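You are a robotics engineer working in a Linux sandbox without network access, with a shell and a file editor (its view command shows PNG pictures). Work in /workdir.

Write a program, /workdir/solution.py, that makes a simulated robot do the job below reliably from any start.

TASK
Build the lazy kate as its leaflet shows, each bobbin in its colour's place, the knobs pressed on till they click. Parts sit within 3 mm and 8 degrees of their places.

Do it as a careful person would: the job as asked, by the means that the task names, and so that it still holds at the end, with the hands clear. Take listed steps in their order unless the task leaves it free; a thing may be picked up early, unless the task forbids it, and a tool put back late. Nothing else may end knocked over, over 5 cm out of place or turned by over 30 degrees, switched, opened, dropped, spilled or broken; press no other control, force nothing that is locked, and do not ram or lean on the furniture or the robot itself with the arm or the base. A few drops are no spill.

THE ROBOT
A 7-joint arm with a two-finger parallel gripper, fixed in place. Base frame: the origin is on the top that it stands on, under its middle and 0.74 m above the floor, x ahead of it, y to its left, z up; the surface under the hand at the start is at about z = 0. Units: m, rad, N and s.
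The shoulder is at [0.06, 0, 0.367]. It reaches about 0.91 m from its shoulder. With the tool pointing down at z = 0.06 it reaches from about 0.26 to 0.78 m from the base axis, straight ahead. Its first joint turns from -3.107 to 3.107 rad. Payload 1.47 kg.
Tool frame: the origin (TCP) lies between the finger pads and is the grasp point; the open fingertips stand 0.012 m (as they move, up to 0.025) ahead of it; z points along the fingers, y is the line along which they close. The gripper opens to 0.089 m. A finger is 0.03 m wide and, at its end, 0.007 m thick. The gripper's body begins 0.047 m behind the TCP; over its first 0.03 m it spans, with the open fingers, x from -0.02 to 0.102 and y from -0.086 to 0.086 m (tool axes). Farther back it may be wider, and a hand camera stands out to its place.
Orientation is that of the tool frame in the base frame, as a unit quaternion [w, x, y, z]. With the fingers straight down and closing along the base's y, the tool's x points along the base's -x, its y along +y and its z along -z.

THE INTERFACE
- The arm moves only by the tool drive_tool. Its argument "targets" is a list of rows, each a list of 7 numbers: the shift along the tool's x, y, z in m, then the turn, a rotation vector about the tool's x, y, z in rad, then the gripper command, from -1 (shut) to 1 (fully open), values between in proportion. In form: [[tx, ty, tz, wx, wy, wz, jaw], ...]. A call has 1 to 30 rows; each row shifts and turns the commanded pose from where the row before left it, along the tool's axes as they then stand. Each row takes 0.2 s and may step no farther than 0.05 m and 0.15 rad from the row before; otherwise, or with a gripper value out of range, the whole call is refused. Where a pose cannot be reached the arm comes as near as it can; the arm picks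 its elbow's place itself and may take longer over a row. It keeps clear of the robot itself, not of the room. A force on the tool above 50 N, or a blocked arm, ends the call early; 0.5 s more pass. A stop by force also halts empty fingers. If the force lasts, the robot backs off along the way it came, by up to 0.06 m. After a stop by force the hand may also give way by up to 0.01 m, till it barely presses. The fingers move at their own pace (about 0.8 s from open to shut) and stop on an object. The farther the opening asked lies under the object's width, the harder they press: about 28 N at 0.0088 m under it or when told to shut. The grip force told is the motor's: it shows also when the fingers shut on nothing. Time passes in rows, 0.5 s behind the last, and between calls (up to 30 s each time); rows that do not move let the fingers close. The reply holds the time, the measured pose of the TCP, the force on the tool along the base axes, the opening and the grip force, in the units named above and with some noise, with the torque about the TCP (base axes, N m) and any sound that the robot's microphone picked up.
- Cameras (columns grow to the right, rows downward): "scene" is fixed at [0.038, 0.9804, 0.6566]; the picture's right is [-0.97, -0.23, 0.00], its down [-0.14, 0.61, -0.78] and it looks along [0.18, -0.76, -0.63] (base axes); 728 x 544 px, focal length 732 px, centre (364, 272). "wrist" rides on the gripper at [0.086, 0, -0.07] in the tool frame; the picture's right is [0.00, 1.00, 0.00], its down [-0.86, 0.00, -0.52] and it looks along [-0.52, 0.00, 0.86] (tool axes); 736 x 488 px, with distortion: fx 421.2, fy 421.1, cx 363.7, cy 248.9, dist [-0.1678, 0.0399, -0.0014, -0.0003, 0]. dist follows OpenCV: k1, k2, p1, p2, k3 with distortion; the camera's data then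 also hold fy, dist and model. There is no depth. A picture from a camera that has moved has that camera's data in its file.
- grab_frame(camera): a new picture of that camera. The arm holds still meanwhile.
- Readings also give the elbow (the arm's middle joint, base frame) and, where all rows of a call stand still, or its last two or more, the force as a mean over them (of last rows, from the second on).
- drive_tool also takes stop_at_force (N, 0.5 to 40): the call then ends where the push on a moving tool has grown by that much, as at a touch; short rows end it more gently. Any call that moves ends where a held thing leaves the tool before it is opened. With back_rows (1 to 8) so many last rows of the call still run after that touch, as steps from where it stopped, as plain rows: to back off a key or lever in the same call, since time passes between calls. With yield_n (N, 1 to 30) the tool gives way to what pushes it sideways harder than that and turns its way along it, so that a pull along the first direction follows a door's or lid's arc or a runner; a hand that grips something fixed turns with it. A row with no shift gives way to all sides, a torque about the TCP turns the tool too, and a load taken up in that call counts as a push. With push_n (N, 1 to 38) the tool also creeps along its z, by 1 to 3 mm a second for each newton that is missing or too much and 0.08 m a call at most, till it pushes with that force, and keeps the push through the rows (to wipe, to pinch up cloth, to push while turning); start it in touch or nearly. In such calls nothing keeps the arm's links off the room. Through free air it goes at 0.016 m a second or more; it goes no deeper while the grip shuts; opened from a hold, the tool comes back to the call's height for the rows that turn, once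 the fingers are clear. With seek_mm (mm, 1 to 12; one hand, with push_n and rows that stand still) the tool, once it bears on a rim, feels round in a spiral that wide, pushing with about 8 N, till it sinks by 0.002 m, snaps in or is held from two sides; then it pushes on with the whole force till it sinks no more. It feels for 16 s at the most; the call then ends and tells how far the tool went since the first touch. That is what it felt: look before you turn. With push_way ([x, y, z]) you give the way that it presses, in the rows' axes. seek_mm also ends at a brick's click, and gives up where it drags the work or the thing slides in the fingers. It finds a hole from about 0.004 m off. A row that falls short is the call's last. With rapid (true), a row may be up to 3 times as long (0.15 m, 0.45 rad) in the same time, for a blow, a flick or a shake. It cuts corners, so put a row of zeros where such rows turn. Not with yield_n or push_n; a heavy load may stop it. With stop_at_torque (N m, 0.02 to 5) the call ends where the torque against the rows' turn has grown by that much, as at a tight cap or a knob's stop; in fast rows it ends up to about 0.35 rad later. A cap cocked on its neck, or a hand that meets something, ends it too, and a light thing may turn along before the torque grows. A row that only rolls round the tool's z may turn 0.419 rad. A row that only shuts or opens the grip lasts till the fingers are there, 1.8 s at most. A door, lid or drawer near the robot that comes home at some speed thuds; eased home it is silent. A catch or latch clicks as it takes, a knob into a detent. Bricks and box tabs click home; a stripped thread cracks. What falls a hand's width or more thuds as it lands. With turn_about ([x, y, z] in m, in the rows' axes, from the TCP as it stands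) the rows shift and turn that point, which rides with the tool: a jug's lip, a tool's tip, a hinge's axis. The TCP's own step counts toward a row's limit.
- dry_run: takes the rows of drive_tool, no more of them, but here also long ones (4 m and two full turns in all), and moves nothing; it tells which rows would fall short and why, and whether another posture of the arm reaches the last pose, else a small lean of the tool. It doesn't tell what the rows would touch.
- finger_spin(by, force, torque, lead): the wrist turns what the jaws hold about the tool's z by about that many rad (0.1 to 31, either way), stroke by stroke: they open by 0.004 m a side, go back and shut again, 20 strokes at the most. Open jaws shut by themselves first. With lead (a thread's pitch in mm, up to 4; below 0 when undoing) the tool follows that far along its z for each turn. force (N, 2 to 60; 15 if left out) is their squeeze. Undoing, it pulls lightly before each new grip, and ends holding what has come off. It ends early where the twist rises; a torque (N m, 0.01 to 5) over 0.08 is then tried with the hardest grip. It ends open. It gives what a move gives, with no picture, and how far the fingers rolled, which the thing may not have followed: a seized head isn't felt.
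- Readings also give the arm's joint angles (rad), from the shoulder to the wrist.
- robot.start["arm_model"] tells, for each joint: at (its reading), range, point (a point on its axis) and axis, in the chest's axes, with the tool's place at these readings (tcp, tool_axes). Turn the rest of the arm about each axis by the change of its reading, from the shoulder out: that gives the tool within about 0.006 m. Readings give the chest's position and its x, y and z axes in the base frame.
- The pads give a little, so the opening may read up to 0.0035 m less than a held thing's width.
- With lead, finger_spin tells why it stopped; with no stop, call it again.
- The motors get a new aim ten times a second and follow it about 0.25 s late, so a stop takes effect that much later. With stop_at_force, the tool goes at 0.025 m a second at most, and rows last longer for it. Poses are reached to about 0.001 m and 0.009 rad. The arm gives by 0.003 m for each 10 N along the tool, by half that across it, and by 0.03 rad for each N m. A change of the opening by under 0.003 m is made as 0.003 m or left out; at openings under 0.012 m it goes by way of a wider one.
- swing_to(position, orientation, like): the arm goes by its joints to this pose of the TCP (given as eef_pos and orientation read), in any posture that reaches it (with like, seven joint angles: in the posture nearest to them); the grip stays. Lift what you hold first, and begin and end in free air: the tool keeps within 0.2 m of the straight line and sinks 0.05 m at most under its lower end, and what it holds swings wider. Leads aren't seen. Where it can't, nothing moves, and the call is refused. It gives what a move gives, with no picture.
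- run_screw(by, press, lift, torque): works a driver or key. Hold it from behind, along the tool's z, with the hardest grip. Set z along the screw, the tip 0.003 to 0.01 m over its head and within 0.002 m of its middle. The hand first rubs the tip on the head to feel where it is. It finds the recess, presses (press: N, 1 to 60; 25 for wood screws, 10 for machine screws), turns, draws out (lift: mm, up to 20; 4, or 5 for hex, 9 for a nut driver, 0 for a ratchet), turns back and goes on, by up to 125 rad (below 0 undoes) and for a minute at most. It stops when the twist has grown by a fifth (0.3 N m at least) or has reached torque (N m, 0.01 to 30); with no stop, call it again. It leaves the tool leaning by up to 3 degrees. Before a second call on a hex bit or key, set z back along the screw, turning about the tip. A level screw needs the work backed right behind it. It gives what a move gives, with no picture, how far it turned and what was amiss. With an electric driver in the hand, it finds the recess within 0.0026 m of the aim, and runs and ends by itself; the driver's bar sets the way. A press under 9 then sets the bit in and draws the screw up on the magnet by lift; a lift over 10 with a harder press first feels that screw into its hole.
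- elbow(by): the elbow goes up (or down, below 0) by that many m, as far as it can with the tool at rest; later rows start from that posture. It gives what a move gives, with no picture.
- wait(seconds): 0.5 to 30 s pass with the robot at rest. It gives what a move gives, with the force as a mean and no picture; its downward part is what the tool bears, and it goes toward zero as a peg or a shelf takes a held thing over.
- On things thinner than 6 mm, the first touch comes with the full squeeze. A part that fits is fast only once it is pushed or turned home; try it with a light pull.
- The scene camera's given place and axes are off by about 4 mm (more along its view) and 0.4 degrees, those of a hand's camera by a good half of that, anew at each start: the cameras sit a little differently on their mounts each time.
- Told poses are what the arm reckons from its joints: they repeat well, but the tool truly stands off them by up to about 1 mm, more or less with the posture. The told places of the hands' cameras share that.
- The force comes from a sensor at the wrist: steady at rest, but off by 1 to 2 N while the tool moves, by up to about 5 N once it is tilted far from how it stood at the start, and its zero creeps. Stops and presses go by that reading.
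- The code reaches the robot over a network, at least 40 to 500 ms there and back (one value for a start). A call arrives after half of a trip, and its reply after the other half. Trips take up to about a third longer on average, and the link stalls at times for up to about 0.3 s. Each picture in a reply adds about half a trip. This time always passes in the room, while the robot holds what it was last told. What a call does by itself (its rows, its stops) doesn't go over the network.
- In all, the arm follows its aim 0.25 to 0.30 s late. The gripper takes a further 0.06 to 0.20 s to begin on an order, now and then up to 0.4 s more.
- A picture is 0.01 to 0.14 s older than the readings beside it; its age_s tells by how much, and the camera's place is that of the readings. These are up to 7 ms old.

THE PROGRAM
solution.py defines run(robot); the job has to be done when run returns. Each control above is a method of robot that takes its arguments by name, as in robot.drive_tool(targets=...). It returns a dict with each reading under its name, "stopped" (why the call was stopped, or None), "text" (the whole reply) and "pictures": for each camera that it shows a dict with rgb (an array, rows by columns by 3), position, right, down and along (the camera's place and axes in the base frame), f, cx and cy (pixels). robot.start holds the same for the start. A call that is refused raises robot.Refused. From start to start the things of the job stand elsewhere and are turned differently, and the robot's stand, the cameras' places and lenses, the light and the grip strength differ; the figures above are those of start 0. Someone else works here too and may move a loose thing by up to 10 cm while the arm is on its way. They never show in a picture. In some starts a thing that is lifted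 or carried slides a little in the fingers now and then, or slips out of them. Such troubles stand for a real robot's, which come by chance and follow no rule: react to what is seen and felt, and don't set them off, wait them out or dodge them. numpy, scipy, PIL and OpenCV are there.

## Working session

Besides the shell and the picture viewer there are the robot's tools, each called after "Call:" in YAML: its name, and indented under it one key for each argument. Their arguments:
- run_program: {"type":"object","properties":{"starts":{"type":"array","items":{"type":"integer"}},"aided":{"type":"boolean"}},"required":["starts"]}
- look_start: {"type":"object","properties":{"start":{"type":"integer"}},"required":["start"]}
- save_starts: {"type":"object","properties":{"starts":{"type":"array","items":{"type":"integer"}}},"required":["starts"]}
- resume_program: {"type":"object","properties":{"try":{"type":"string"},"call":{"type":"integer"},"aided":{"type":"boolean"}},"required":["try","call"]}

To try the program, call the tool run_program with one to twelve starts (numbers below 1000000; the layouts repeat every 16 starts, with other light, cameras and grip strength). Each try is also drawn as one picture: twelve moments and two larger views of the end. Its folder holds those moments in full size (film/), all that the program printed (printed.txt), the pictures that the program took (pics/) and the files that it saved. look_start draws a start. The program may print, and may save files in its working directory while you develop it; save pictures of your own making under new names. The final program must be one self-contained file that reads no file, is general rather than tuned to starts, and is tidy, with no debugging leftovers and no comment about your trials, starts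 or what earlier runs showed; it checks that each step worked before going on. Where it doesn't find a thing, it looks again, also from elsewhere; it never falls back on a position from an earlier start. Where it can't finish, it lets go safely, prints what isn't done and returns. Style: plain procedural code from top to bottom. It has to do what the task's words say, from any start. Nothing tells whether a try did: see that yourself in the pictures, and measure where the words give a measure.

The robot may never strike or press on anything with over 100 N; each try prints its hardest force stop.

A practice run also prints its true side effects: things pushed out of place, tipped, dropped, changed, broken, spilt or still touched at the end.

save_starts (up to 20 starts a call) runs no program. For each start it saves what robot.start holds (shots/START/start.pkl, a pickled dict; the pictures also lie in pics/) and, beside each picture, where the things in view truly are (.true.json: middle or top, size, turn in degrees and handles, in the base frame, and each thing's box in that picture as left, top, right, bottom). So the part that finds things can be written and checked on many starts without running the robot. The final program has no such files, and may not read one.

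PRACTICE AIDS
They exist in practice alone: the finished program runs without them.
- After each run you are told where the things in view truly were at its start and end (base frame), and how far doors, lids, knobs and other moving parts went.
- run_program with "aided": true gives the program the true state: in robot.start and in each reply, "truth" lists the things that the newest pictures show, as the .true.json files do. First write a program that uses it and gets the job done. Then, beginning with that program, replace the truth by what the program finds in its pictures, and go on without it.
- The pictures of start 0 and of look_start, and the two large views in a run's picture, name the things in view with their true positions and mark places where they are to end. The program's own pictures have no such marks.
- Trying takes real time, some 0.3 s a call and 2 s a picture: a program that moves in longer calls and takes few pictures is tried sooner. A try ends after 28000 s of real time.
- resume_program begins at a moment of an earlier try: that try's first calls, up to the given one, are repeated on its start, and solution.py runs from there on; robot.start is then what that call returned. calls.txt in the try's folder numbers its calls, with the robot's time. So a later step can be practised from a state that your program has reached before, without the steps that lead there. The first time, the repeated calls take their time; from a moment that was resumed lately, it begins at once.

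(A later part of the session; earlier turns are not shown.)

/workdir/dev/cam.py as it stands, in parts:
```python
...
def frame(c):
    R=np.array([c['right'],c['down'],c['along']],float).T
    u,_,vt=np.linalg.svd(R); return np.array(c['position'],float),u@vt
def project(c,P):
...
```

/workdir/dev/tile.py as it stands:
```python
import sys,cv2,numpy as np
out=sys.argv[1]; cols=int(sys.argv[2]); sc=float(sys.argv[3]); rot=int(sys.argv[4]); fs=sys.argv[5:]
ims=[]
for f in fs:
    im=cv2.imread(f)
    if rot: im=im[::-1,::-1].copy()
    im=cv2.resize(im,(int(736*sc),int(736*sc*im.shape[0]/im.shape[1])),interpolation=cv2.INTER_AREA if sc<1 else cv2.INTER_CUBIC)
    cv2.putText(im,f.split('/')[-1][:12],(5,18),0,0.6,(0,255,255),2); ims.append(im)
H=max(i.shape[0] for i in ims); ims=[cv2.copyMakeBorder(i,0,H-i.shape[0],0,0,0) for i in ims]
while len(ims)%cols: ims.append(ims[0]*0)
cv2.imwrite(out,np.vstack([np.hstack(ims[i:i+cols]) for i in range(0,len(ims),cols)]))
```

```bash
cd /workdir && head -47 runs/004_start0/printed.txt | cut -c1-150; ls runs/004_start0/pics/*.png | xargs -n1 basename | tr '\n' ' '; P=runs/004_start0/pics; python3 dev/tile.py dev/a.png 4 0.6 0 $(ls $P/*.png | tail -n +3)
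```

```text
go 1.8 err [-0.5 -0.1 -0.4] [2. 2. 0.] [0.1, 0.2, 0.1] [0.78, -0.305, -0.096, 2.588, -0.035, 0.857, -2.429] 0.0889 None
go 2.8 err [-0.6 -0.1  0.3] [0. 0. 0.] [0.1, 0.1, 0.1] [0.78, -0.307, -0.094, 2.588, -0.038, 0.86, -2.428] 0.0889 None
go 3.9 err [-0.6 -0.1  0.3] [0. 0. 0.] [0.2, 0.0, 0.1] [0.78, -0.307, -0.094, 2.588, -0.038, 0.86, -2.428] 0.0889 None
go 4.9 err [-0.6 -0.1  0.3] [0. 0. 0.] [0.1, 0.1, 0.3] [0.78, -0.307, -0.094, 2.588, -0.038, 0.86, -2.428] 0.0889 None
wait 7.7 err [-0.6 -0.1  0.3] [0. 0. 0.] [0.2, 0.1, 0.0] [0.78, -0.307, -0.094, 2.588, -0.038, 0.86, -2.428] 0.0889 None
go 8.8 err [0.4 0.2 0.3] [0. 0. 0.] [0.1, 0.2, 0.0] [0.78, -0.304, -0.096, 2.585, -0.038, 0.859, -2.428] 0.0889 None
go 9.8 err [-0.   0.1  0.2] [0. 0. 0.] [0.1, 0.2, 0.0] [0.78, -0.304, -0.096, 2.585, -0.038, 0.859, -2.428] 0.0889 None
go 10.9 err [-0.3  0.1  0.2] [0. 0. 0.] [0.2, 0.1, 0.0] [0.78, -0.304, -0.096, 2.585, -0.038, 0.859, -2.428] 0.0889 None
go 11.9 err [-0.6  0.1  0.2] [0. 0. 0.] [0.2, 0.1, 0.0] [0.78, -0.304, -0.096, 2.585, -0.038, 0.859, -2.428] 0.0889 None
go 13.0 err [0.2 0.4 0.3] [0. 0. 0.] [0.1, 0.1, 0.1] [0.78, -0.3, -0.096, 2.581, -0.038, 0.859, -2.429] 0.0889 None
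go 14.1 err [-0.1  0.4  0.3] [0. 0. 0.] [0.2, 0.1, 0.0] [0.78, -0.3, -0.096, 2.581, -0.038, 0.859, -2.429] 0.0889 None
go 15.2 err [0.2 0.4 0.3] [0. 0. 0.] [0.3, 0.0, 0.1] [0.78, -0.3, -0.096, 2.581, -0.038, 0.859, -2.429] 0.0889 None
go 16.2 err [0.5 0.4 0.3] [0. 0. 0.] [0.2, 0.1, 0.1] [0.78, -0.3, -0.096, 2.581, -0.038, 0.859, -2.429] 0.0889 None
go 17.3 err [-0.6  0.2  0.3] [0. 0. 0.] [0.4, 0.2, 0.1] [0.78, -0.304, -0.096, 2.585, -0.038, 0.859, -2.428] 0.0889 None
go 18.4 err [-0.2  0.2  0.3] [0. 0. 0.] [0.5, 0.1, 0.1] [0.78, -0.304, -0.096, 2.585, -0.038, 0.859, -2.428] 0.0889 None
go 19.4 err [0.1 0.2 0.3] [0. 0. 0.] [0.5, 0.1, 0.1] [0.78, -0.304, -0.096, 2.585, -0.038, 0.859, -2.428] 0.0889 None
go 20.4 err [-0.7 -0.1  0.1] [0. 0. 0.] [0.1, 0.2, 0.3] [0.78, -0.307, -0.094, 2.588, -0.038, 0.859, -2.428] 0.0889 None
go 21.5 err [-0.6 -0.6  0.2] [0. 0. 0.] [0.2, 0.3, 0.1] [0.78, -0.305, -0.094, 2.588, -0.038, 0.859, -2.428] 0.0889 None
go 22.6 err [0.3 0.2 0.4] [0. 0. 0.] [0.3, 0.2, 0.1] [0.782, -0.302, -0.094, 2.583, -0.037, 0.859, -2.426] 0.0889 None
go 23.6 err [ 0.2 -0.4  0.3] [0. 0. 0.] [0.2, 0.2, 0.1] [0.78, -0.302, -0.094, 2.583, -0.037, 0.859, -2.426] 0.0889 None
go 24.7 err [-0.1  0.2  0. ] [0. 0. 0.] [0.5, 0.1, -0.1] [0.782, -0.3, -0.093, 2.583, -0.037, 0.859, -2.424] 0.0889 None
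go 25.8 err [ 0.5 -0.4  0.1] [0. 0. 0.] [0.3, 0.1, 0.0] [0.78, -0.302, -0.094, 2.583, -0.037, 0.859, -2.426] 0.0889 None
go 26.8 err [0.5 0.1 0.1] [0. 0. 0.] [0.3, 0.0, 0.1] [0.78, -0.302, -0.094, 2.583, -0.037, 0.859, -2.426] 0.0889 None
go 27.9 err [-0.6 -0.7 -0.1] [0. 0. 0.] [0.3, 0.0, 0.2] [0.78, -0.305, -0.094, 2.588, -0.038, 0.859, -2.428] 0.0889 None
go 28.9 err [-0.5 -0.1  0.1] [0. 0. 0.] [0.2, 0.0, 0.2] [0.78, -0.305, -0.094, 2.588, -0.038, 0.859, -2.428] 0.0889 None
go 29.9 err [-0.7 -0.1 -0.6] [0. 0. 0.] [0.2, 0.0, 0.2] [0.78, -0.304, -0.094, 2.59, -0.038, 0.855, -2.428] 0.0889 None
go 31.0 err [-0.7 -0.1  0. ] [0. 0. 0.] [0.3, 0.0, 0.2] [0.78, -0.304, -0.094, 2.59, -0.038, 0.855, -2.428] 0.0889 None
go 32.1 err [-0.7 -0.1  0.4] [0. 0. 0.] [0.3, -0.1, 0.2] [0.78, -0.304, -0.094, 2.59, -0.038, 0.855, -2.428] 0.0889 None
go 33.1 err [-0.4 -0.1 -0.1] [0. 0. 0.] [0.3, 0.0, -0.1] [0.78, -0.302, -0.094, 2.592, -0.037, 0.852, -2.428] 0.0889 None
go 34.2 err [-0.4 -0.1 -0.5] [0. 0. 0.] [0.3, -0.1, -0.1] [0.78, -0.302, -0.094, 2.592, -0.037, 0.852, -2.428] 0.0889 None
go 35.2 err [-0.5 -0.2  0.2] [0. 0. 0.] [0.4, 0.0, 0.1] [0.78, -0.304, -0.094, 2.59, -0.038, 0.855, -2.428] 0.0889 None
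go 36.3 err [-0.5 -0.2 -0.5] [0. 0. 0.] [0.2, 0.0, 0.1] [0.78, -0.304, -0.094, 2.59, -0.038, 0.855, -2.428] 0.0889 None
go 37.4 err [-0.5 -0.1  0.1] [0. 0. 0.] [0.5, 0.0, -0.1] [0.78, -0.305, -0.094, 2.588, -0.038, 0.859, -2.428] 0.0889 None
go 39.4 err [-0.3 -0.6 -0.1] [0. 4. 3.] [0.2, 0.0, -0.1] [0.799, -0.042, -0.03, 2.833, 0.005, 0.353, -2.224] 0.0889 None
go 41.7 err [-0.2 -0.5  0.3] [0. 4. 3.] [0.4, 0.1, 0.1] [0.792, -0.394, -0.024, 2.761, -0.009, 0.777, -2.213] 0.0889 None
go 44.8 err [ 0.  -0.4 -0.3] [3. 5. 1.] [0.3, -0.2, 0.2] [0.672, -0.082, 0.101, 2.831, 0.035, 0.393, -1.442] 0.0889 None
go 47.9 err [ 0.1 -0.1  0.1] [-1.  2.  1.] [0.5, 0.0, 0.2] [0.6, -0.168, 0.183, 2.824, 0.065, 0.485, -0.691] 0.0889 None
go 51.1 err [-0.3 -0.4 -0.6] [-1.  4.  3.] [0.6, 0.0, 0.1] [0.506, -0.084, 0.278, 2.829, 0.065, 0.396, 0.112] 0.0889 None
go 54.2 err [ 0.1 -0.4 -0.6] [0. 6. 3.] [0.6, -0.1, 0.3] [0.447, -0.04, 0.332, 2.831, 0.049, 0.353, 0.885] 0.0889 None
go 56.5 err [ 0.1 -0.2 -0.2] [-4. -4.  1.] [0.6, 0.1, 0.2] [0.48, -0.463, 0.457, 2.909, -0.07, 0.525, 1.122] 0.0889 None
go 59.9 err [-0.1 -0.6 -0.6] [ 2.  4. -2.] [0.7, -0.1, 0.0] [0.272, -0.044, 0.513, 2.833, 0.073, 0.349, 1.677] 0.0889 None
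go 63.0 err [ 0.4 -0.4  0. ] [ 0.  0. -1.] [0.4, -0.1, 0.1] [0.239, -0.192, 0.579, 2.822, 0.223, 0.49, 2.342] 0.0889 None
go 65.1 err [-0.1  0.1  0. ] [ 1. -2. -1.] [0.5, 0.1, -0.1] [0.288, -0.531, 0.403, 2.574, 0.229, 1.07, 2.26] 0.0889 None
swing 68.0 err [0.3 0.3 0.4] [ 0.  2. -2.] [0.3, -0.1, 0.1] [0.592, -0.337, 0.04, 2.459, 0.017, 1.019, 0.623] 0.0889 None
go 69.0 err [0.2 0.3 0.4] [ 0.  2. -4.] [0.4, -0.3, 0.2] [0.592, -0.337, 0.042, 2.461, 0.017, 1.019, 0.625] 0.0889 None
go 70.1 err [0.2 0.3 0.4] [ 0.  2. -4.] [0.4, -0.2, 0.1] [0.592, -0.337, 0.042, 2.461, 0.017, 1.019, 0.625] 0.0889 None
go 73.3 err [ 0.  -0.1  0.4] [-0. -4.  0.] [0.6, -0.2, 0.2] [0.7, 0.155, 0.183, 2.796, -0.159, 0.192, 1.037] 0.0 None
000_scene.png 000_wrist.png 042_wrist.png 044_wrist.png 047_wrist.png 049_wrist.png 052_wrist.png 054_wrist.png 057_wrist.png 059_wrist.png 062_wrist.png 070_wrist.png 078_wrist.png 081_wrist.png 083_wrist.png 085_wrist.png 088_wrist.png 089_scene.png 092_wrist.png 095_wrist.png 097_wrist.png 100_wrist.png 102_wrist.png 103_scene.png 
```

View /workdir/dev/a.png

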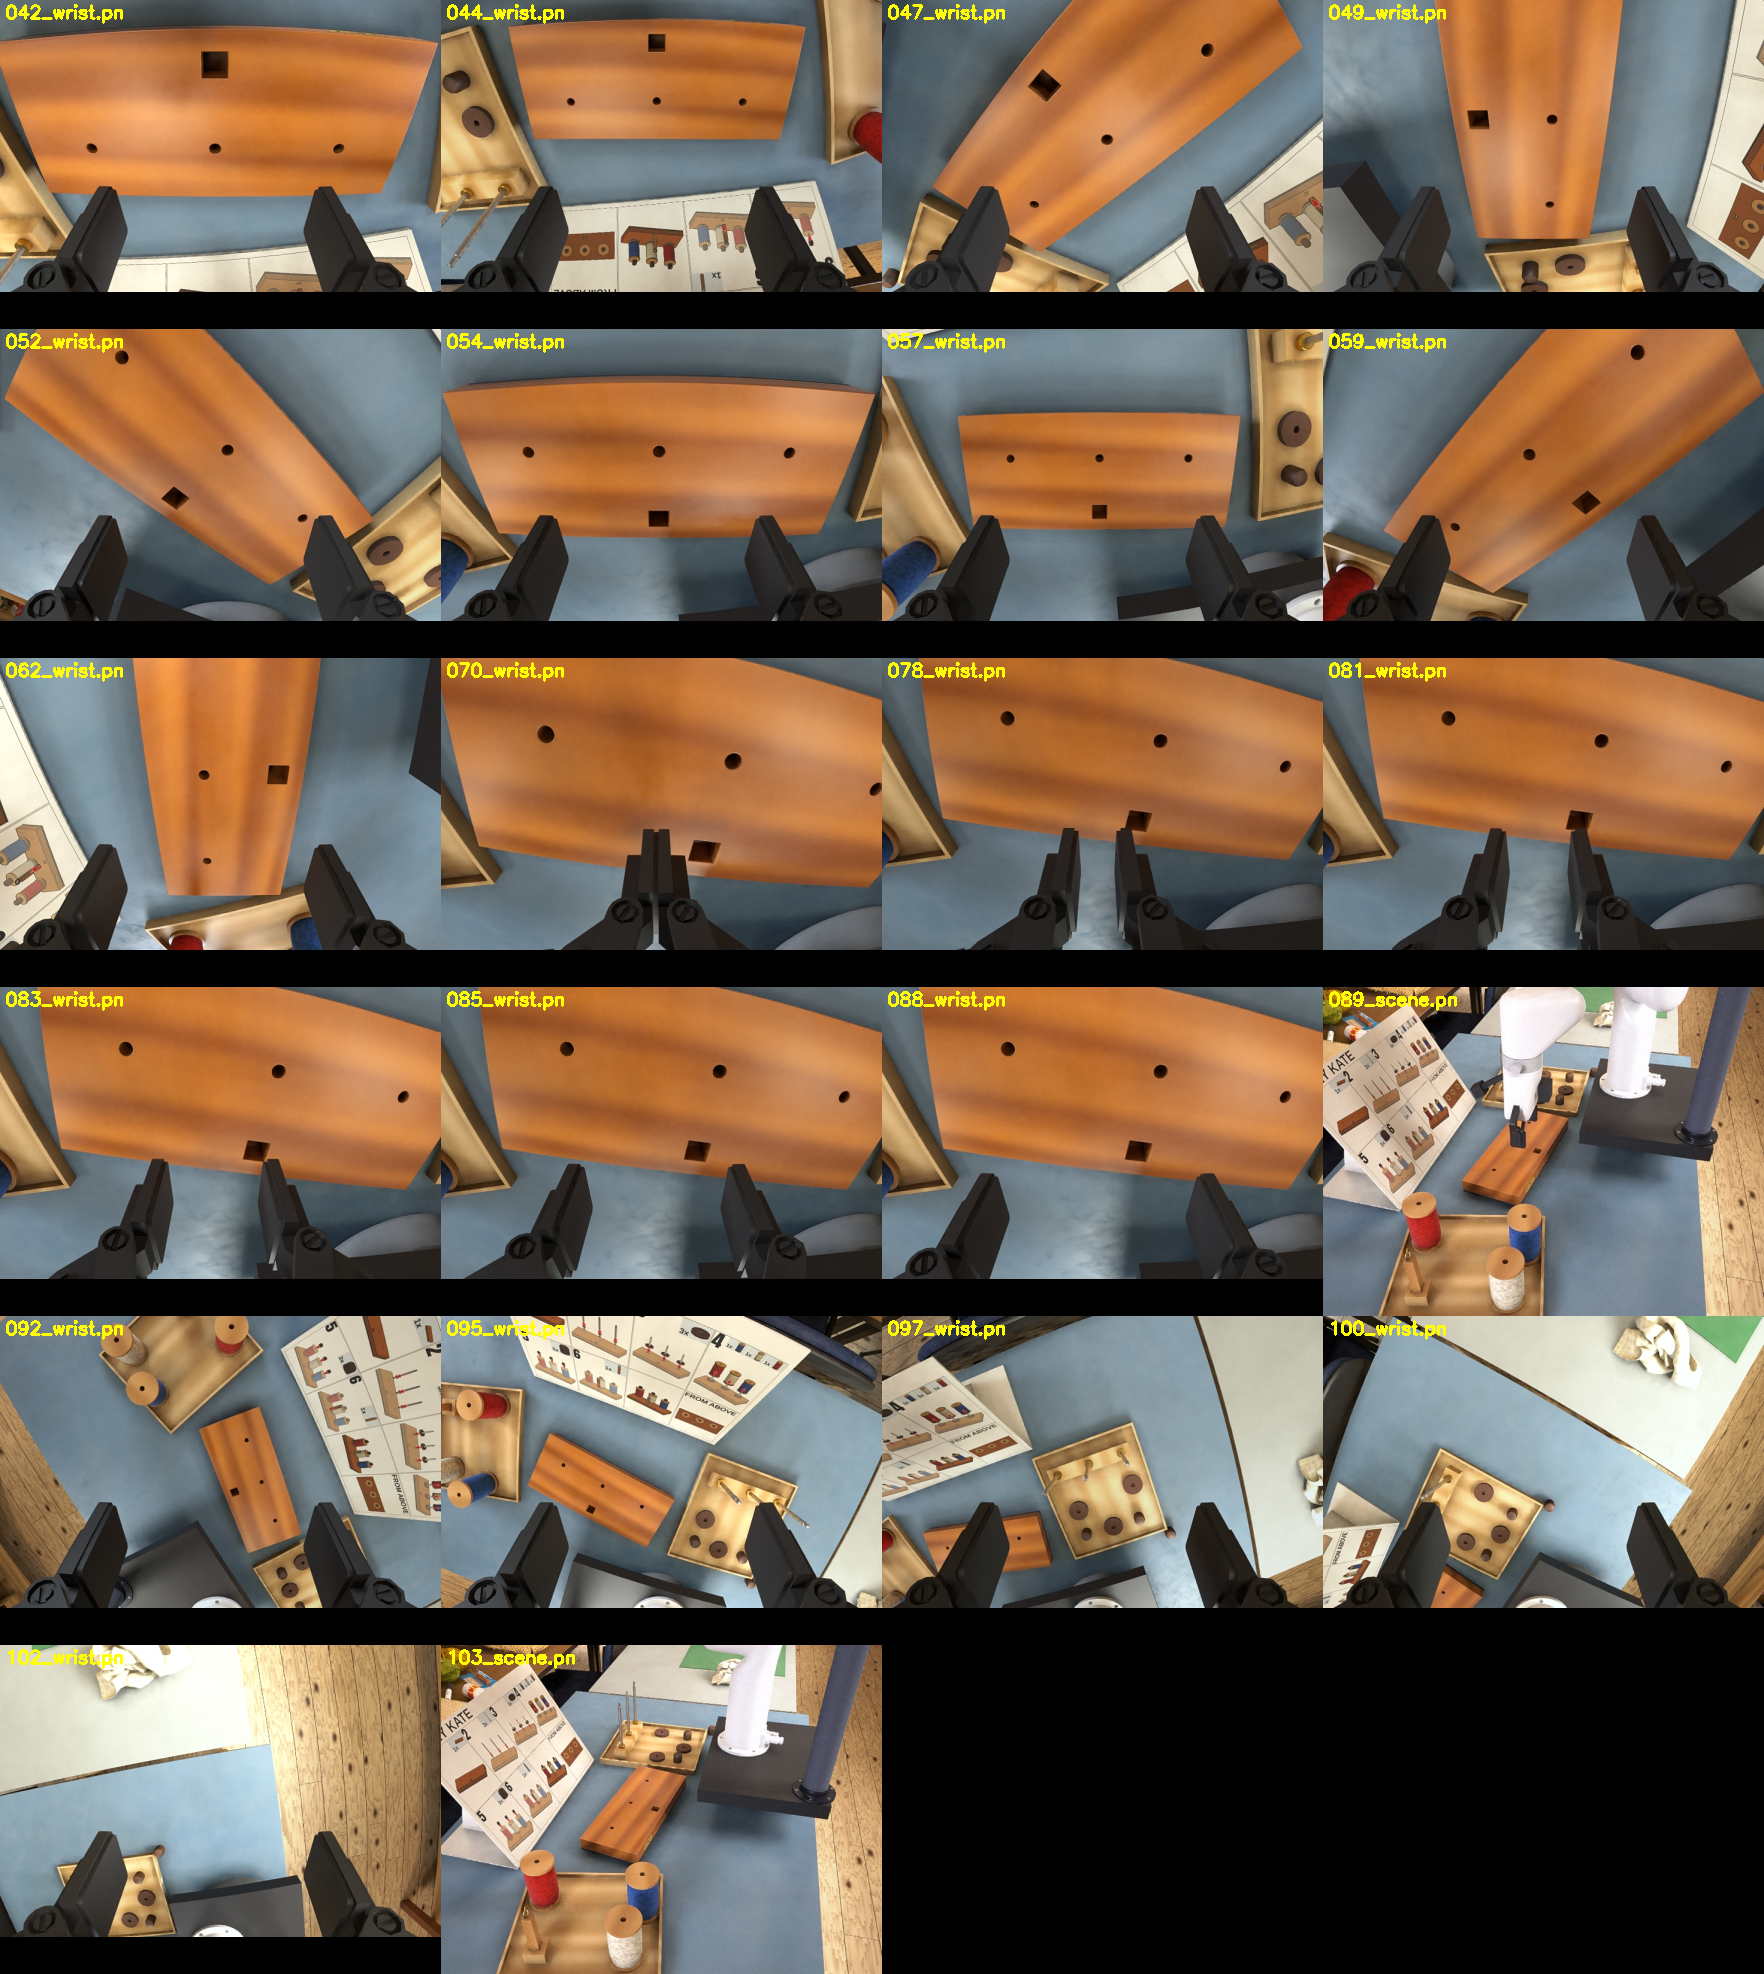

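```bash
cd /workdir && cat > dev/vis0.py <<'E'
import numpy as np, cv2, json
from scipy.spatial.transform import Rotation as Rot
from scipy.optimize import least_squares
def rotvec(v): return cv2.Rodrigues(np.asarray(v,float))[0]
def rot_z(a): return rotvec([0,0,a])
MOUNT=np.zeros(6)
def load(path):
    j=json.load(open(path.replace('.png','.json'))); j['rgb']=cv2.imread(path)[:,:,::-1].copy()
    return make_shot(j)
def make_shot(pic):
    u,_,vt=np.linalg.svd(np.array([pic['right'],pic['down'],pic['along']],float).T)
    return dict(rgb=pic['rgb'],img=cv2.GaussianBlur(pic['rgb'].astype(np.float32),(0,0),0.6),p=np.array(pic['position'],float),R=u@vt,
      f=np.array([pic['f'],pic.get('fy',pic['f'])]),c=np.array([pic['cx'],pic['cy']]),dist=np.array(pic.get('dist',[0]*5),float))
def eye(s,m=None):
    m=MOUNT if m is None else m
    return s['p']+s['R']@m[:3], s['R']@rotvec(m[3:])
def project(s,P,m=None):
    p,R=eye(s,m); q=(np.asarray(P,float)-p)@R
    x=q[...,0]/q[...,2]; y=q[...,1]/q[...,2]
    k1,k2,p1,p2,k3=s['dist']; r2=x*x+y*y; g=1+k1*r2+k2*r2*r2+k3*r2**3
    return np.stack([x*g+2*p1*x*y+p2*(r2+2*x*x), y*g+p1*(r2+2*y*y)+2*p2*x*y],-1)*s['f']+s['c']
def sample(img,uv):
    uv=uv.astype(np.float32); return cv2.remap(img,uv[...,0],uv[...,1],cv2.INTER_CUBIC,borderMode=cv2.BORDER_REPLICATE)
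def ring(c,r,n=32):
    a=np.arange(n)*2*np.pi/n; o=np.c_[np.cos(a),np.sin(a),0*a]
    return np.hstack([np.array(c)+r*o,np.c_[-o[:,1],o[:,0],0*a]])
def line(a,b,n):
    a,b=np.array(a,float),np.array(b,float); t=np.linspace(.15,.85,n)[:,None]
    return np.hstack([a+t*(b-a),np.tile((b-a)/np.linalg.norm(b-a),(n,1))])
def rect(c,hx,hy,n):
    k=[np.array(c)+[sx*hx,sy*hy,0] for sx,sy in[(1,1),(-1,1),(-1,-1),(1,-1)]]
    return np.vstack([line(k[i],k[(i+1)%4],n) for i in range(4)])
def edges(s,out,reach,m=None):
    uv=project(s,out[:,:3],m); t=project(s,out[:,:3]+1e-4*out[:,3:],m)-uv; t/=np.linalg.norm(t,axis=1)[:,None]
    n=np.c_[-t[:,1],t[:,0]]; k=np.arange(-reach-1,reach+1.01,0.5)
    prof=sum(sample(s['img'],uv[:,None]+k[None,:,None]*n[:,None]+d*t[:,None]) for d in(-.7,0,.7))/3
    g=np.linalg.norm(prof[:,2:]-prof[:,:-2],axis=2); k=k[1:-1]
    i=np.argmax((g*np.exp(-.5*(k/reach)**2))[:,1:-1],1)+1; r=np.arange(len(i))
    a,b,c=g[r,i-1],g[r,i],g[r,i+1]
    off=k[i]+0.5*np.clip(0.5*(a-c)/np.minimum(a-2*b+c,-1e-6),-1,1)
    h,w=s['img'].shape[:2]
    ok=(b>6)&(uv[:,0]>5)&(uv[:,0]<w-6)&(uv[:,1]>5)&(uv[:,1]<h-6)
    return uv+off[:,None]*n,n,ok
E
cat > dev/t3.py <<'E'
import sys; sys.path.insert(0,'dev')
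from vis0 import *
S=[load(f'runs/004_start0/pics/{n:03d}_wrist.png') for n in [42,44,47,49,52,54,57,59,62,70,88]]
def model(x):
    bx,by,bz,yaw,pitch,hy,sy,r,sh,L,W=x
    o=np.vstack([ring([k*pitch,hy,0],r) for k in(-1,0,1)]+[rect([0,sy,0],sh,sh,8),rect([0,0,0],L,W,12)])
    R=rot_z(yaw); return np.hstack([o[:,:3]@R.T+[bx,by,bz],o[:,3:]@R.T])
x=np.r_[np.zeros(6),0.273,0.214,0.034,np.radians(-99.3),0.095,0.015,-0.046,0.0044,0.0085,0.15,0.065]
for reach in [10,8,5,3,2,2]:
    obs=[edges(s,model(x[6:]),reach,x[:6]) for s in S]
    def res(x,split=False):
        o=model(x[6:]); r=[(((project(s,o[:,:3],x[:6])-e)*n).sum(1))[ok] for s,(e,n,ok) in zip(S,obs)]
        return r if split else np.concatenate(r)
    sol=least_squares(res,x,loss='cauchy',f_scale=max(0.5,reach/4),x_scale=1e-3); x=sol.x
    print(reach,np.round(x*1000,2),np.median(abs(sol.fun)))
print(np.degrees(x[3:6]),np.degrees(x[9]))
for s,(e,n,ok),r in zip(S,obs,res(x,True)):
    A=n[ok]; good=abs(r)<2; print(np.round(np.linalg.lstsq(A[good],r[good],rcond=None)[0],2),np.round(np.median(abs(r)),2))
print(S[0]['R']@x[:3])
E
python3 dev/t3.py
```

```text
10 [ 1.15000e+00  2.51000e+00 -3.70000e+00 -1.07000e+00  1.28000e+00
 -7.40000e-01  2.71330e+02  2.13800e+02  3.55600e+01 -1.72477e+03
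  9.51700e+01  1.79400e+01 -4.30800e+01  4.00000e+00  8.50000e+00
  1.50000e+02  6.49000e+01] 0.3997894651794559
8 [ 1.16000e+00  2.53000e+00 -3.49000e+00 -8.40000e-01  1.41000e+00
 -1.34000e+00  2.71310e+02  2.13810e+02  3.55600e+01 -1.72388e+03
  9.50200e+01  1.79800e+01 -4.29900e+01  4.37000e+00  8.50000e+00
  1.49840e+02  6.48400e+01] 0.20571724264442448
5 [ 1.1600e+00  2.5200e+00 -3.4600e+00 -8.4000e-01  1.4300e+00 -1.2400e+00
  2.7133e+02  2.1381e+02  3.5540e+01 -1.7240e+03  9.5020e+01  1.7960e+01
 -4.3000e+01  4.3700e+00  8.5000e+00  1.4984e+02  6.4820e+01] 0.19903128606044668
3 [ 1.15000e+00  2.49000e+00 -3.43000e+00 -8.80000e-01  1.48000e+00
 -1.17000e+00  2.71340e+02  2.13810e+02  3.55100e+01 -1.72408e+03
  9.50200e+01  1.79500e+01 -4.30100e+01  4.37000e+00  8.50000e+00
  1.49840e+02  6.48000e+01] 0.1971179572305369
2 [ 1.14000e+00  2.46000e+00 -3.41000e+00 -9.60000e-01  1.52000e+00
 -1.08000e+00  2.71350e+02  2.13810e+02  3.54800e+01 -1.72416e+03
  9.50200e+01  1.79500e+01 -4.30100e+01  4.37000e+00  8.50000e+00
  1.49860e+02  6.48000e+01] 0.1978260993432986
2 [ 1.14000e+00  2.46000e+00 -3.41000e+00 -9.60000e-01  1.52000e+00
 -1.09000e+00  2.71340e+02  2.13810e+02  3.54800e+01 -1.72415e+03
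  9.50200e+01  1.79500e+01 -4.30100e+01  4.37000e+00  8.50000e+00
  1.49860e+02  6.48000e+01] 0.1949137318217961
[-0.05494227  0.08720491 -0.06237541] -98.78629083916753
[-0.31 -0.11] 0.32
[ 0.22 -0.04] 0.17
[-0.02 -0.19] 0.16
[0.47 0.18] 0.35
[ 0.12 -0.05] 0.18
[-0.39  0.2 ] 0.34
[0.04 0.05] 0.13
[0.   0.05] 0.14
[ 0.09 -0.02] 0.11
[-0.19  0.18] 0.31
[-0.02 -0.1 ] 0.14
[0.00051453 0.00107713 0.00418662]
```

```bash
cd /workdir && cat > dev/exp_head.py <<'E'
import numpy as np, cv2
from scipy.spatial.transform import Rotation as Rot
S={}
UP=np.array([0,0,1.])
def quat(R):
    q=Rot.from_matrix(R).as_quat(); return [float(q[3]),float(q[0]),float(q[1]),float(q[2])]
def pose(r):
    q=r['orientation']; return np.array(r['eef_pos'],float),Rot.from_quat([q[1],q[2],q[3],q[0]]).as_matrix()
def down(yaw,tilt=0.0):
    return Rot.from_euler('z',np.radians(yaw)).as_matrix()@Rot.from_euler('y',-np.radians(tilt)).as_matrix()@np.diag([-1.,1,-1])
def tip(w): return 0.0591+np.sqrt(0.055**2-(w/2-0.009)**2)+0.061-0.15
def jaw(w): return float(np.clip(2*w/0.089-1,-1,1))
def rows_to(p0,R0,p1,R1,j,step=0.04,astep=0.12):
    rv=Rot.from_matrix(R0.T@R1).as_rotvec()
    n=int(max(1,np.ceil(np.linalg.norm(p1-p0)/step),np.ceil(np.linalg.norm(rv)/astep)))
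    out=[];R=R0
    for i in range(n):
        out.append([*map(float,R.T@(p1-p0)/n),*map(float,rv/n),float(j)])
        R=R@Rot.from_rotvec(rv/n).as_matrix()
    return out
def show(tag):
    r=S['r'];p,R=pose(r)
    extra={k:v for k,v in r.items() if k not in('stopped','text','time_s','eef_pos','orientation','force','torque','gripper_width','grip_force','joint angles','elbow','chest position','chest axes','truth','pictures',"joints allow a turn about the tool's z of")}
    print(tag,r['time_s'],np.round(p*1000,1),'err',np.round((p-S['p'])*1000,1),'F',r['force'],r['torque'],'w',r['gripper_width'],r['grip_force'],(r['stopped'] or '')[:230],extra or '')
def go(p=None,R=None,w=None,still=0,step=0.04,tag='go',**k):
    p=S['p'] if p is None else np.array(p,float); R=S['R'] if R is None else R
    if w is not None: S['j']=jaw(w)
    rows=rows_to(S['p'],S['R'],p,R,S['j'],step)+[[0,0,0,0,0,0,S['j']]]*still
    p0=S['p']
    for i in range(0,len(rows),30):
        S['r']=S['robot'].drive_tool(targets=rows[i:i+30],**k)
    S['p'],S['R']=p,R
    if 'push_n' in k: S['p']=pose(S['r'])[0]
    elif S['r']['stopped']:
        d=(p-p0)/max(1e-9,np.linalg.norm(p-p0)); S['p']=p0+d*((pose(S['r'])[0]-p0)@d)
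    if tag: show(tag)
    return S['r']
def swing(p,R,like=None):
    k={} if like is None else {'like':like}
    S['r']=S['robot'].swing_to(position=[float(v) for v in p],orientation=quat(R),**k)
    S['p'],S['R']=np.array(p,float),R
def snap(c='wrist'): return S['robot'].grab_frame(camera=c)
def begin(robot):
    S.update(robot=robot,r=robot.start,j=jaw(robot.start['gripper_width']) if robot.start['grip_force']<5 else -1); S['p'],S['R']=pose(robot.start)
def truth(name):
    return [(t['centre'],t['tilt'],t['yaw'],t['foot_top_z']) for t in S['r'].get('truth',[]) if name in t['name']]
E
cat dev/exp_head.py > solution.py && cat >> solution.py <<'E'
def run(robot):
    begin(robot)
    yaw=np.radians(-98.79); B=np.array([0.2714,0.2138,0.034]); Rb=Rot.from_euler('z',yaw).as_matrix()
    R=down(180)
    swing([0.36,0.2,0.33],R,[0.6,0,0,2.2,0,1,0.6])
    for k,y in [(-1,-0.024),(0,-0.094),(1,-0.164)]:
        H=B+Rb@[k*0.095,0.018,0]
        go([0.3815,y,0.33],tag='');go([0.3815,y,0.19],w=0.03,still=1,tag=''); snap()
        go([0.3815,y,0.135],step=0.02,tag=''); go(w=0,still=2,tag='grip'); snap()
        go([0.3815,y,0.165],step=0.01,tag='lift'); go([0.3815,y,0.30],tag='');
        go([H[0],H[1],0.30],tag=''); go([H[0],H[1],0.165],still=1,tag='over'); snap(); print(truth('rod')[:3])
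        offs=[(0,0.002),(0,0.0012),(0,0.0006),(0,0)] if k==-1 else [(0.002,0),(0.001,0),(0.003,0)] if k==0 else [(0,0)]
        for o in offs:
            go([H[0]+o[0],H[1]+o[1],0.162],tag='')
            r=go([H[0]+o[0],H[1]+o[1],0.155],step=0.002,stop_at_force=4,tag=f'probe{o}')
        snap()
        if r['stopped']:
            r=go(still=3,push_n=8,seek_mm=5,tag='seek'); print(r['text'].split('\n')[0][:300]); snap()
        go([S['p'][0],S['p'][1],0.133],step=0.004,stop_at_force=15,tag='home'); snap()
        go(w=0.03,still=1,tag='open'); go([S['p'][0],S['p'][1],0.22],tag='',still=1); snap(); print(truth('bobbin rod'))
        go([S['p'][0],S['p'][1],0.30],tag='')
E
```

```text
(no output)
```

Call:
run_program:
  starts: [0]
  aided: true

```text
start 0: the program ran to its end; ended at 140 s after 75 calls; force stops 0; side effects: none; picture: runs/005_start0/film.png
truly, at the start (base frame, m): kate base middle [0.273, 0.214, 0.017], turned -99.0 degrees; bobbin rod middle [0.383, -0.024, 0.087], turned -90.0 degrees; leather brake disc middle [0.286, -0.032, 0.01], turned 82.0 degrees; plying bobbin middle [0.374, 0.497, 0.056], turned 43.0 degrees; bobbin rod middle [0.383, -0.094, 0.087], turned -90.0 degrees; leather brake disc middle [0.223, -0.093, 0.01], turned -88.0 degrees; plying bobbin middle [0.192, 0.581, 0.056], turned -93.0 degrees; bobbin rod middle [0.383, -0.164, 0.087], turned -90.0 degrees; leather brake disc middle [0.303, -0.166, 0.01], turned -90.0 degrees; plying bobbin middle [0.188, 0.484, 0.056], turned -68.0 degrees; yarn guide middle [0.337, 0.609, 0.068], turned -78.0 degrees; rod knob middle [0.228, -0.029, 0.019], turned -90.0 degrees; rod knob middle [0.224, -0.155, 0.019], turned 70.0 degrees; rod knob middle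 [0.16, -0.213, 0.013], turned -91.0 degrees; lazy kate tray middle [0.276, 0.533, 0.015], turned -78.0 degrees; lazy kate leaflet middle [0.554, 0.222, 0.133], turned -91.0 degrees
truly, at the end (base frame, m): kate base middle [0.273, 0.214, 0.017], turned -99.0 degrees; bobbin rod middle [0.305, 0.305, 0.089], turned -90.0 degrees; leather brake disc middle [0.286, -0.032, 0.01], turned 82.0 degrees; plying bobbin middle [0.374, 0.497, 0.056], turned 43.0 degrees; bobbin rod middle [0.373, 0.263, 0.027], turned -50.0 degrees; leather brake disc middle [0.223, -0.093, 0.01], turned -88.0 degrees; plying bobbin middle [0.192, 0.581, 0.056], turned -93.0 degrees; bobbin rod middle [0.282, 0.124, 0.111], turned -73.0 degrees; leather brake disc middle [0.303, -0.166, 0.01], turned -90.0 degrees; plying bobbin middle [0.188, 0.484, 0.056], turned -68.0 degrees; yarn guide middle [0.337, 0.609, 0.068], turned -78.0 degrees; rod knob middle [0.228, -0.029, 0.019], turned -90.0 degrees; rod knob middle [0.224, -0.155, 0.019], turned 70.0 degrees; rod knob middle [0.16, -0.213, 0.013], turned -91.0 degrees; lazy kate leaflet middle [0.554, 0.222, 0.133], turned -91.0 degrees; lazy kate tray middle [0.303, -0.094, 0.016], turned -90.0 degrees
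 0. ] F [0.8, -0.1, -0.7] [0.01, 0.11, -0.01] w 0.0079 28.2 stopped in row 4: the force on the tool changed by as much as was asked; the commanded pose now lies on the row's line, as far along as the tool got {'stopped in row 4': "the force on the tool changed by as much as was asked; the commanded pose now lies on the row's line, as far along as the tool got"}
open 92.0 [300.6 216.7 156.5] err [2.5 0.5 0.5] F [0.6, -0.3, 0.2] [0.05, 0.08, -0.01] w 0.0299 0.1  {'mean force': [0.57, -0.21, -0.08]}
[([0.305, 0.305, 0.089], 0, -90.0, [0.012, 0.166]), ([0.373, 0.263, 0.027], 109, -50.0, [-0.009, 0.063]), ([0.383, -0.164, 0.087], 0, -90.0, [0.01, 0.164])]
grip 103.8 [ 381.5 -163.7  135.9] err [0.  0.3 0.9] F [0.7, 0.2, 0.0] [0.0, 0.11, 0.0] w 0.0079 27.9  {'mean force': [0.67, 0.02, -0.01]}
lift 105.7 [ 381.2 -163.2  166.6] err [-0.3  0.8  1.6] F [0.7, -0.2, -0.8] [0.03, 0.1, -0.01] w 0.0079 27.5  
over 111.7 [274.9 117.4 165.6] err [0.2 0.2 0.6] F [0.8, -0.2, -0.4] [0.02, 0.12, -0.02] w 0.0079 27.8  
[([0.305, 0.305, 0.089], 0, -90.0, [0.012, 0.166]), ([0.373, 0.263, 0.027], 109, -50.0, [-0.009, 0.063]), ([0.277, 0.118, 0.117], 0, -90.0, [0.04, 0.194])]
probe(0, 0) 114.8 [275.6 117.7 159.8] err [0.9 0.5 0. ] F [0.6, -0.3, 0.0] [0.05, 0.08, 0.0] w 0.0079 27.9 stopped in row 4: the force on the tool changed by as much as was asked; the commanded pose now lies on the row's line, as far along as the tool got {'stopped in row 4': "the force on the tool changed by as much as was asked; the commanded pose now lies on the row's line, as far along as the tool got"}
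seek 132.7 [279.5 122.6 158.8] err [0. 0. 0.] F [-1.8, -5.8, 6.6] [-0.67, 0.36, -0.03] w 0.0084 28.1  {'mean force': [0.28, -1.24, 7.39], 'the tool went since the first touch': [0.0027, 0.0043, -0.0011]}
time_s: 132.7
home 134.8 [284.3 125.2 157.4] err [4.8 2.6 0. ] F [0.5, -0.1, -0.9] [0.02, 0.08, -0.02] w 0.0079 27.9 stopped in row 4: the force on the tool changed by as much as was asked; the commanded pose now lies on the row's line, as far along as the tool got {'stopped in row 4': "the force on the tool changed by as much as was asked; the commanded pose now lies on the row's line, as far along as the tool got"}
open 136.9 [284.5 125.2 157.8] err [5.  2.6 0.4] F [0.8, -0.2, -0.1] [0.03, 0.11, -0.02] w 0.0299 0.1  {'mean force': [0.6, -0.16, -0.31]}
[([0.305, 0.305, 0.089], 0, -90.0, [0.012, 0.166]), ([0.373, 0.263, 0.027], 109, -50.0, [-0.009, 0.063]), ([0.282, 0.124, 0.111], 0, -73.0, [0.034, 0.188])]
```

```bash
cd /workdir && sed -e "s/stopped in row \([0-9]*\): the force on the tool changed.*/STOP \1/" runs/005_start0/printed.txt | cut -c1-250 | head -36; P=runs/005_start0/pics; python3 dev/tile.py dev/a.png 4 0.6 0 $(ls $P/*.png | tail -n +3 | head -12)
```

```text
grip 12.4 [382.4 -23.4 135.3] err [0.9 0.6 0.3] F [0.1, -0.1, 0.1] [-0.05, 0.02, -0.01] w 0.0079 27.5  {'mean force': [0.14, -0.03, 0.02]}
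lift 14.3 [381.7 -23.9 165.2] err [0.2 0.1 0.2] F [0.2, 0.0, -0.7] [0.0, 0.04, -0.01] w 0.0079 27.8  
over 21.6 [304.2 304.1 164.2] err [ 0.5 -0.8 -0.8] F [0.3, 0.1, -0.6] [-0.01, 0.05, 0.0] w 0.0079 28.0  
[([0.305, 0.304, 0.116], 0, -90.0, [0.039, 0.193]), ([0.383, -0.093, 0.087], 0, -90.0, [0.01, 0.164]), ([0.383, -0.163, 0.087], 0, -90.0, [0.01, 0.164])]
probe(0, 0.002) 24.7 [304.4 306.7 159.2] err [ 0.7 -0.2  0. ] F [0.5, -0.2, 0.5] [-0.01, 0.06, 0.0] w 0.0079 28.1 STOP 4
probe(0, 0.0012) 27.4 [304.3 305.4 155. ] err [ 0.6 -0.7  0. ] F [0.5, -0.4, -0.4] [0.0, 0.07, 0.0] w 0.0079 27.9  
probe(0, 0.0006) 30.1 [304.3 305.  154.7] err [ 0.6 -0.5 -0.3] F [0.4, 0.0, -0.4] [0.01, 0.05, 0.0] w 0.0079 27.9  
probe(0, 0) 32.8 [304.7 304.3 154.7] err [ 1.  -0.6 -0.3] F [0.3, 0.0, -0.6] [0.01, 0.04, 0.01] w 0.0079 28.2  
home 35.4 [305.6 305.4 137.1] err [1.9 0.5 4.1] F [-2.0, -3.0, 12.2] [-0.22, 0.22, -0.01] w 0.0079 28.2  
open 37.9 [305.4 304.9 137. ] err [ 1.7 -0.   4. ] F [0.5, -0.3, 0.0] [0.04, 0.06, -0.01] w 0.0299 0.2  {'mean force': [0.36, -0.19, 0.05]}
[([0.305, 0.305, 0.089], 0, -90.0, [0.012, 0.166]), ([0.383, -0.093, 0.087], 0, -90.0, [0.01, 0.164]), ([0.383, -0.163, 0.087], 0, -90.0, [0.01, 0.164])]
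grip 51.8 [382.6 -94.3 134.4] err [ 1.1 -0.3 -0.6] F [0.4, 0.7, 0.3] [0.05, 0.07, -0.01] w 0.0079 28.0  {'mean force': [0.57, 0.03, 0.33]}
lift 53.7 [382.3 -94.7 164.4] err [ 0.8 -0.7 -0.6] F [0.6, -0.1, -0.6] [0.02, 0.08, -0.01] w 0.0079 27.6  
over 61.3 [290.5 209.6 164.3] err [ 1.3 -1.4 -0.7] F [0.4, 0.0, -0.6] [0.0, 0.05, 0.0] w 0.0079 27.7  
[([0.305, 0.305, 0.089], 0, -90.0, [0.012, 0.166]), ([0.291, 0.21, 0.117], 0, -90.0, [0.04, 0.194]), ([0.383, -0.164, 0.087], 0, -90.0, [0.01, 0.164])]
probe(0.002, 0) 64.6 [292.7 210.7 158.3] err [ 1.5 -0.3  0. ] F [0.6, -0.3, 0.4] [0.02, 0.1, -0.01] w 0.0079 27.9 STOP 4
probe(0.001, 0) 67.3 [291.8 210.5 158.2] err [ 1.6 -0.5  0. ] F [0.5, -0.2, 0.4] [0.02, 0.07, -0.01] w 0.0079 28.4 STOP 4
probe(0.003, 0) 70.0 [293.4 210.4 158.2] err [ 1.2 -0.6  0. ] F [0.6, -0.4, 0.5] [0.0, 0.09, -0.01] w 0.0079 27.5 STOP 4
seek 87.9 [298.1 216.2 157.4] err [0. 0. 0.] F [-0.3, -0.6, 6.6] [-0.01, 0.2, 0.01] w 0.0079 28.4  {'mean force': [0.32, -0.64, 7.46], 'the tool went since the first touch': [0.0037, 0.005, -0.0009]}
time_s: 87.9
home 89.9 [299.6 217.  156. ] err [1.5 0.8 0. ] F [0.8, -0.1, -0.7] [0.01, 0.11, -0.01] w 0.0079 28.2 STOP 4
open 92.0 [300.6 216.7 156.5] err [2.5 0.5 0.5] F [0.6, -0.3, 0.2] [0.05, 0.08, -0.01] w 0.0299 0.1  {'mean force': [0.57, -0.21, -0.08]}
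[([0.305, 0.305, 0.089], 0, -90.0, [0.012, 0.166]), ([0.373, 0.263, 0.027], 109, -50.0, [-0.009, 0.063]), ([0.383, -0.164, 0.087], 0, -90.0, [0.01, 0.164])]
grip 103.8 [ 381.5 -163.7  135.9] err [0.  0.3 0.9] F [0.7, 0.2, 0.0] [0.0, 0.11, 0.0] w 0.0079 27.9  {'mean force': [0.67, 0.02, -0.01]}
lift 105.7 [ 381.2 -163.2  166.6] err [-0.3  0.8  1.6] F [0.7, -0.2, -0.8] [0.03, 0.1, -0.01] w 0.0079 27.5  
over 111.7 [274.9 117.4 165.6] err [0.2 0.2 0.6] F [0.8, -0.2, -0.4] [0.02, 0.12, -0.02] w 0.0079 27.8  
[([0.305, 0.305, 0.089], 0, -90.0, [0.012, 0.166]), ([0.373, 0.263, 0.027], 109, -50.0, [-0.009, 0.063]), ([0.277, 0.118, 0.117], 0, -90.0, [0.04, 0.194])]
probe(0, 0) 114.8 [275.6 117.7 159.8] err [0.9 0.5 0. ] F [0.6, -0.3, 0.0] [0.05, 0.08, 0.0] w 0.0079 27.9 STOP 4
seek 132.7 [279.5 122.6 158.8] err [0. 0. 0.] F [-1.8, -5.8, 6.6] [-0.67, 0.36, -0.03] w 0.0084 28.1  {'mean force': [0.28, -1.24, 7.39], 'the tool went since the first touch': [0.0027, 0.0043, -0.0011]}
time_s: 132.7
home 134.8 [284.3 125.2 157.4] err [4.8 2.6 0. ] F [0.5, -0.1, -0.9] [0.02, 0.08, -0.02] w 0.0079 27.9 STOP 4
open 136.9 [284.5 125.2 157.8] err [5.  2.6 0.4] F [0.8, -0.2, -0.1] [0.03, 0.11, -0.02] w 0.0299 0.1  {'mean force': [0.6, -0.16, -0.31]}
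[([0.305, 0.305, 0.089], 0, -90.0, [0.012, 0.166]), ([0.373, 0.263, 0.027], 109, -50.0, [-0.009, 0.063]), ([0.282, 0.124, 0.111], 0, -73.0, [0.034, 0.188])]
```

View /workdir/dev/a.png

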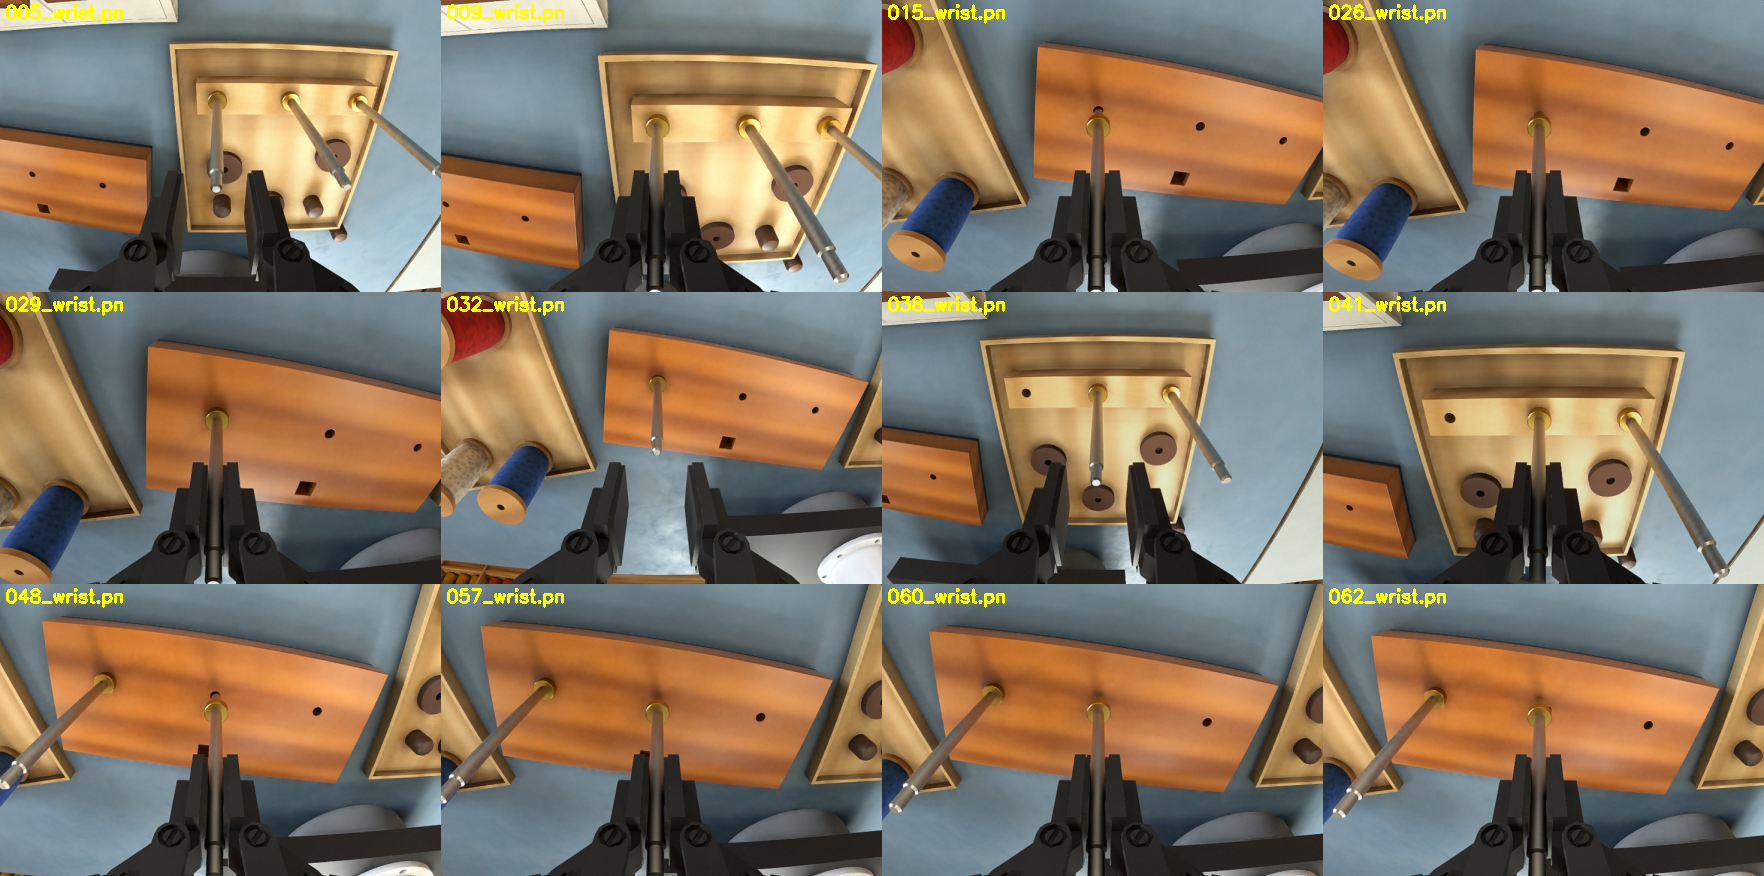

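```bash
cd /workdir
cat dev/exp_head.py > solution.py && cat >> solution.py <<'E'
def run(robot):
    begin(robot)
    c=robot.start['pictures']['scene']
    a,d,r=c['along'],c['down'],c['right']
    p=c['position']+a*0.52+d*0.10
    az=np.arctan2(p[1],p[0]-0.06)
    R=np.column_stack([r,np.cross(d,r),d]); R=Rot.from_matrix(R).as_matrix()
    swing(p,R,[az,0.3,0,2,0,1,1.0]); go(still=2); snap('scene'); print(S['r']['eef_pos'],S['r']['orientation'])
    R=R@Rot.from_euler('z',np.pi/2).as_matrix()
    swing(p,R); go(still=2); snap('scene'); print(S['r']['eef_pos'],S['r']['orientation'])
    go(w=0.016,still=2); snap('scene'); print(S['r']['eef_pos'],S['r']['orientation'])
    go(w=0.089)
    R=down(35,40)
    swing([0.31,0.59,0.30],R,[1.1,0.3,0,2,0,0,-2.6])
    go([0.32,0.59,0.17],still=2); snap()
    go([0.32,0.60,0.17],down(12,40),still=2); snap()
    go([0.33,0.50,0.17],down(0,40),still=2); snap()
    go([0.33,0.50,0.30])
    R=down(-150,25)
    swing([0.30,-0.2,0.33],R,[-0.6,0,0,2,0,1,-1.0])
    go([0.16,-0.25,0.20],down(-200,25),tag=''); go([0.17,-0.235,0.07],still=2); snap()
    go([0.17,-0.25,0.25])
E
```

```text
(no output)
```

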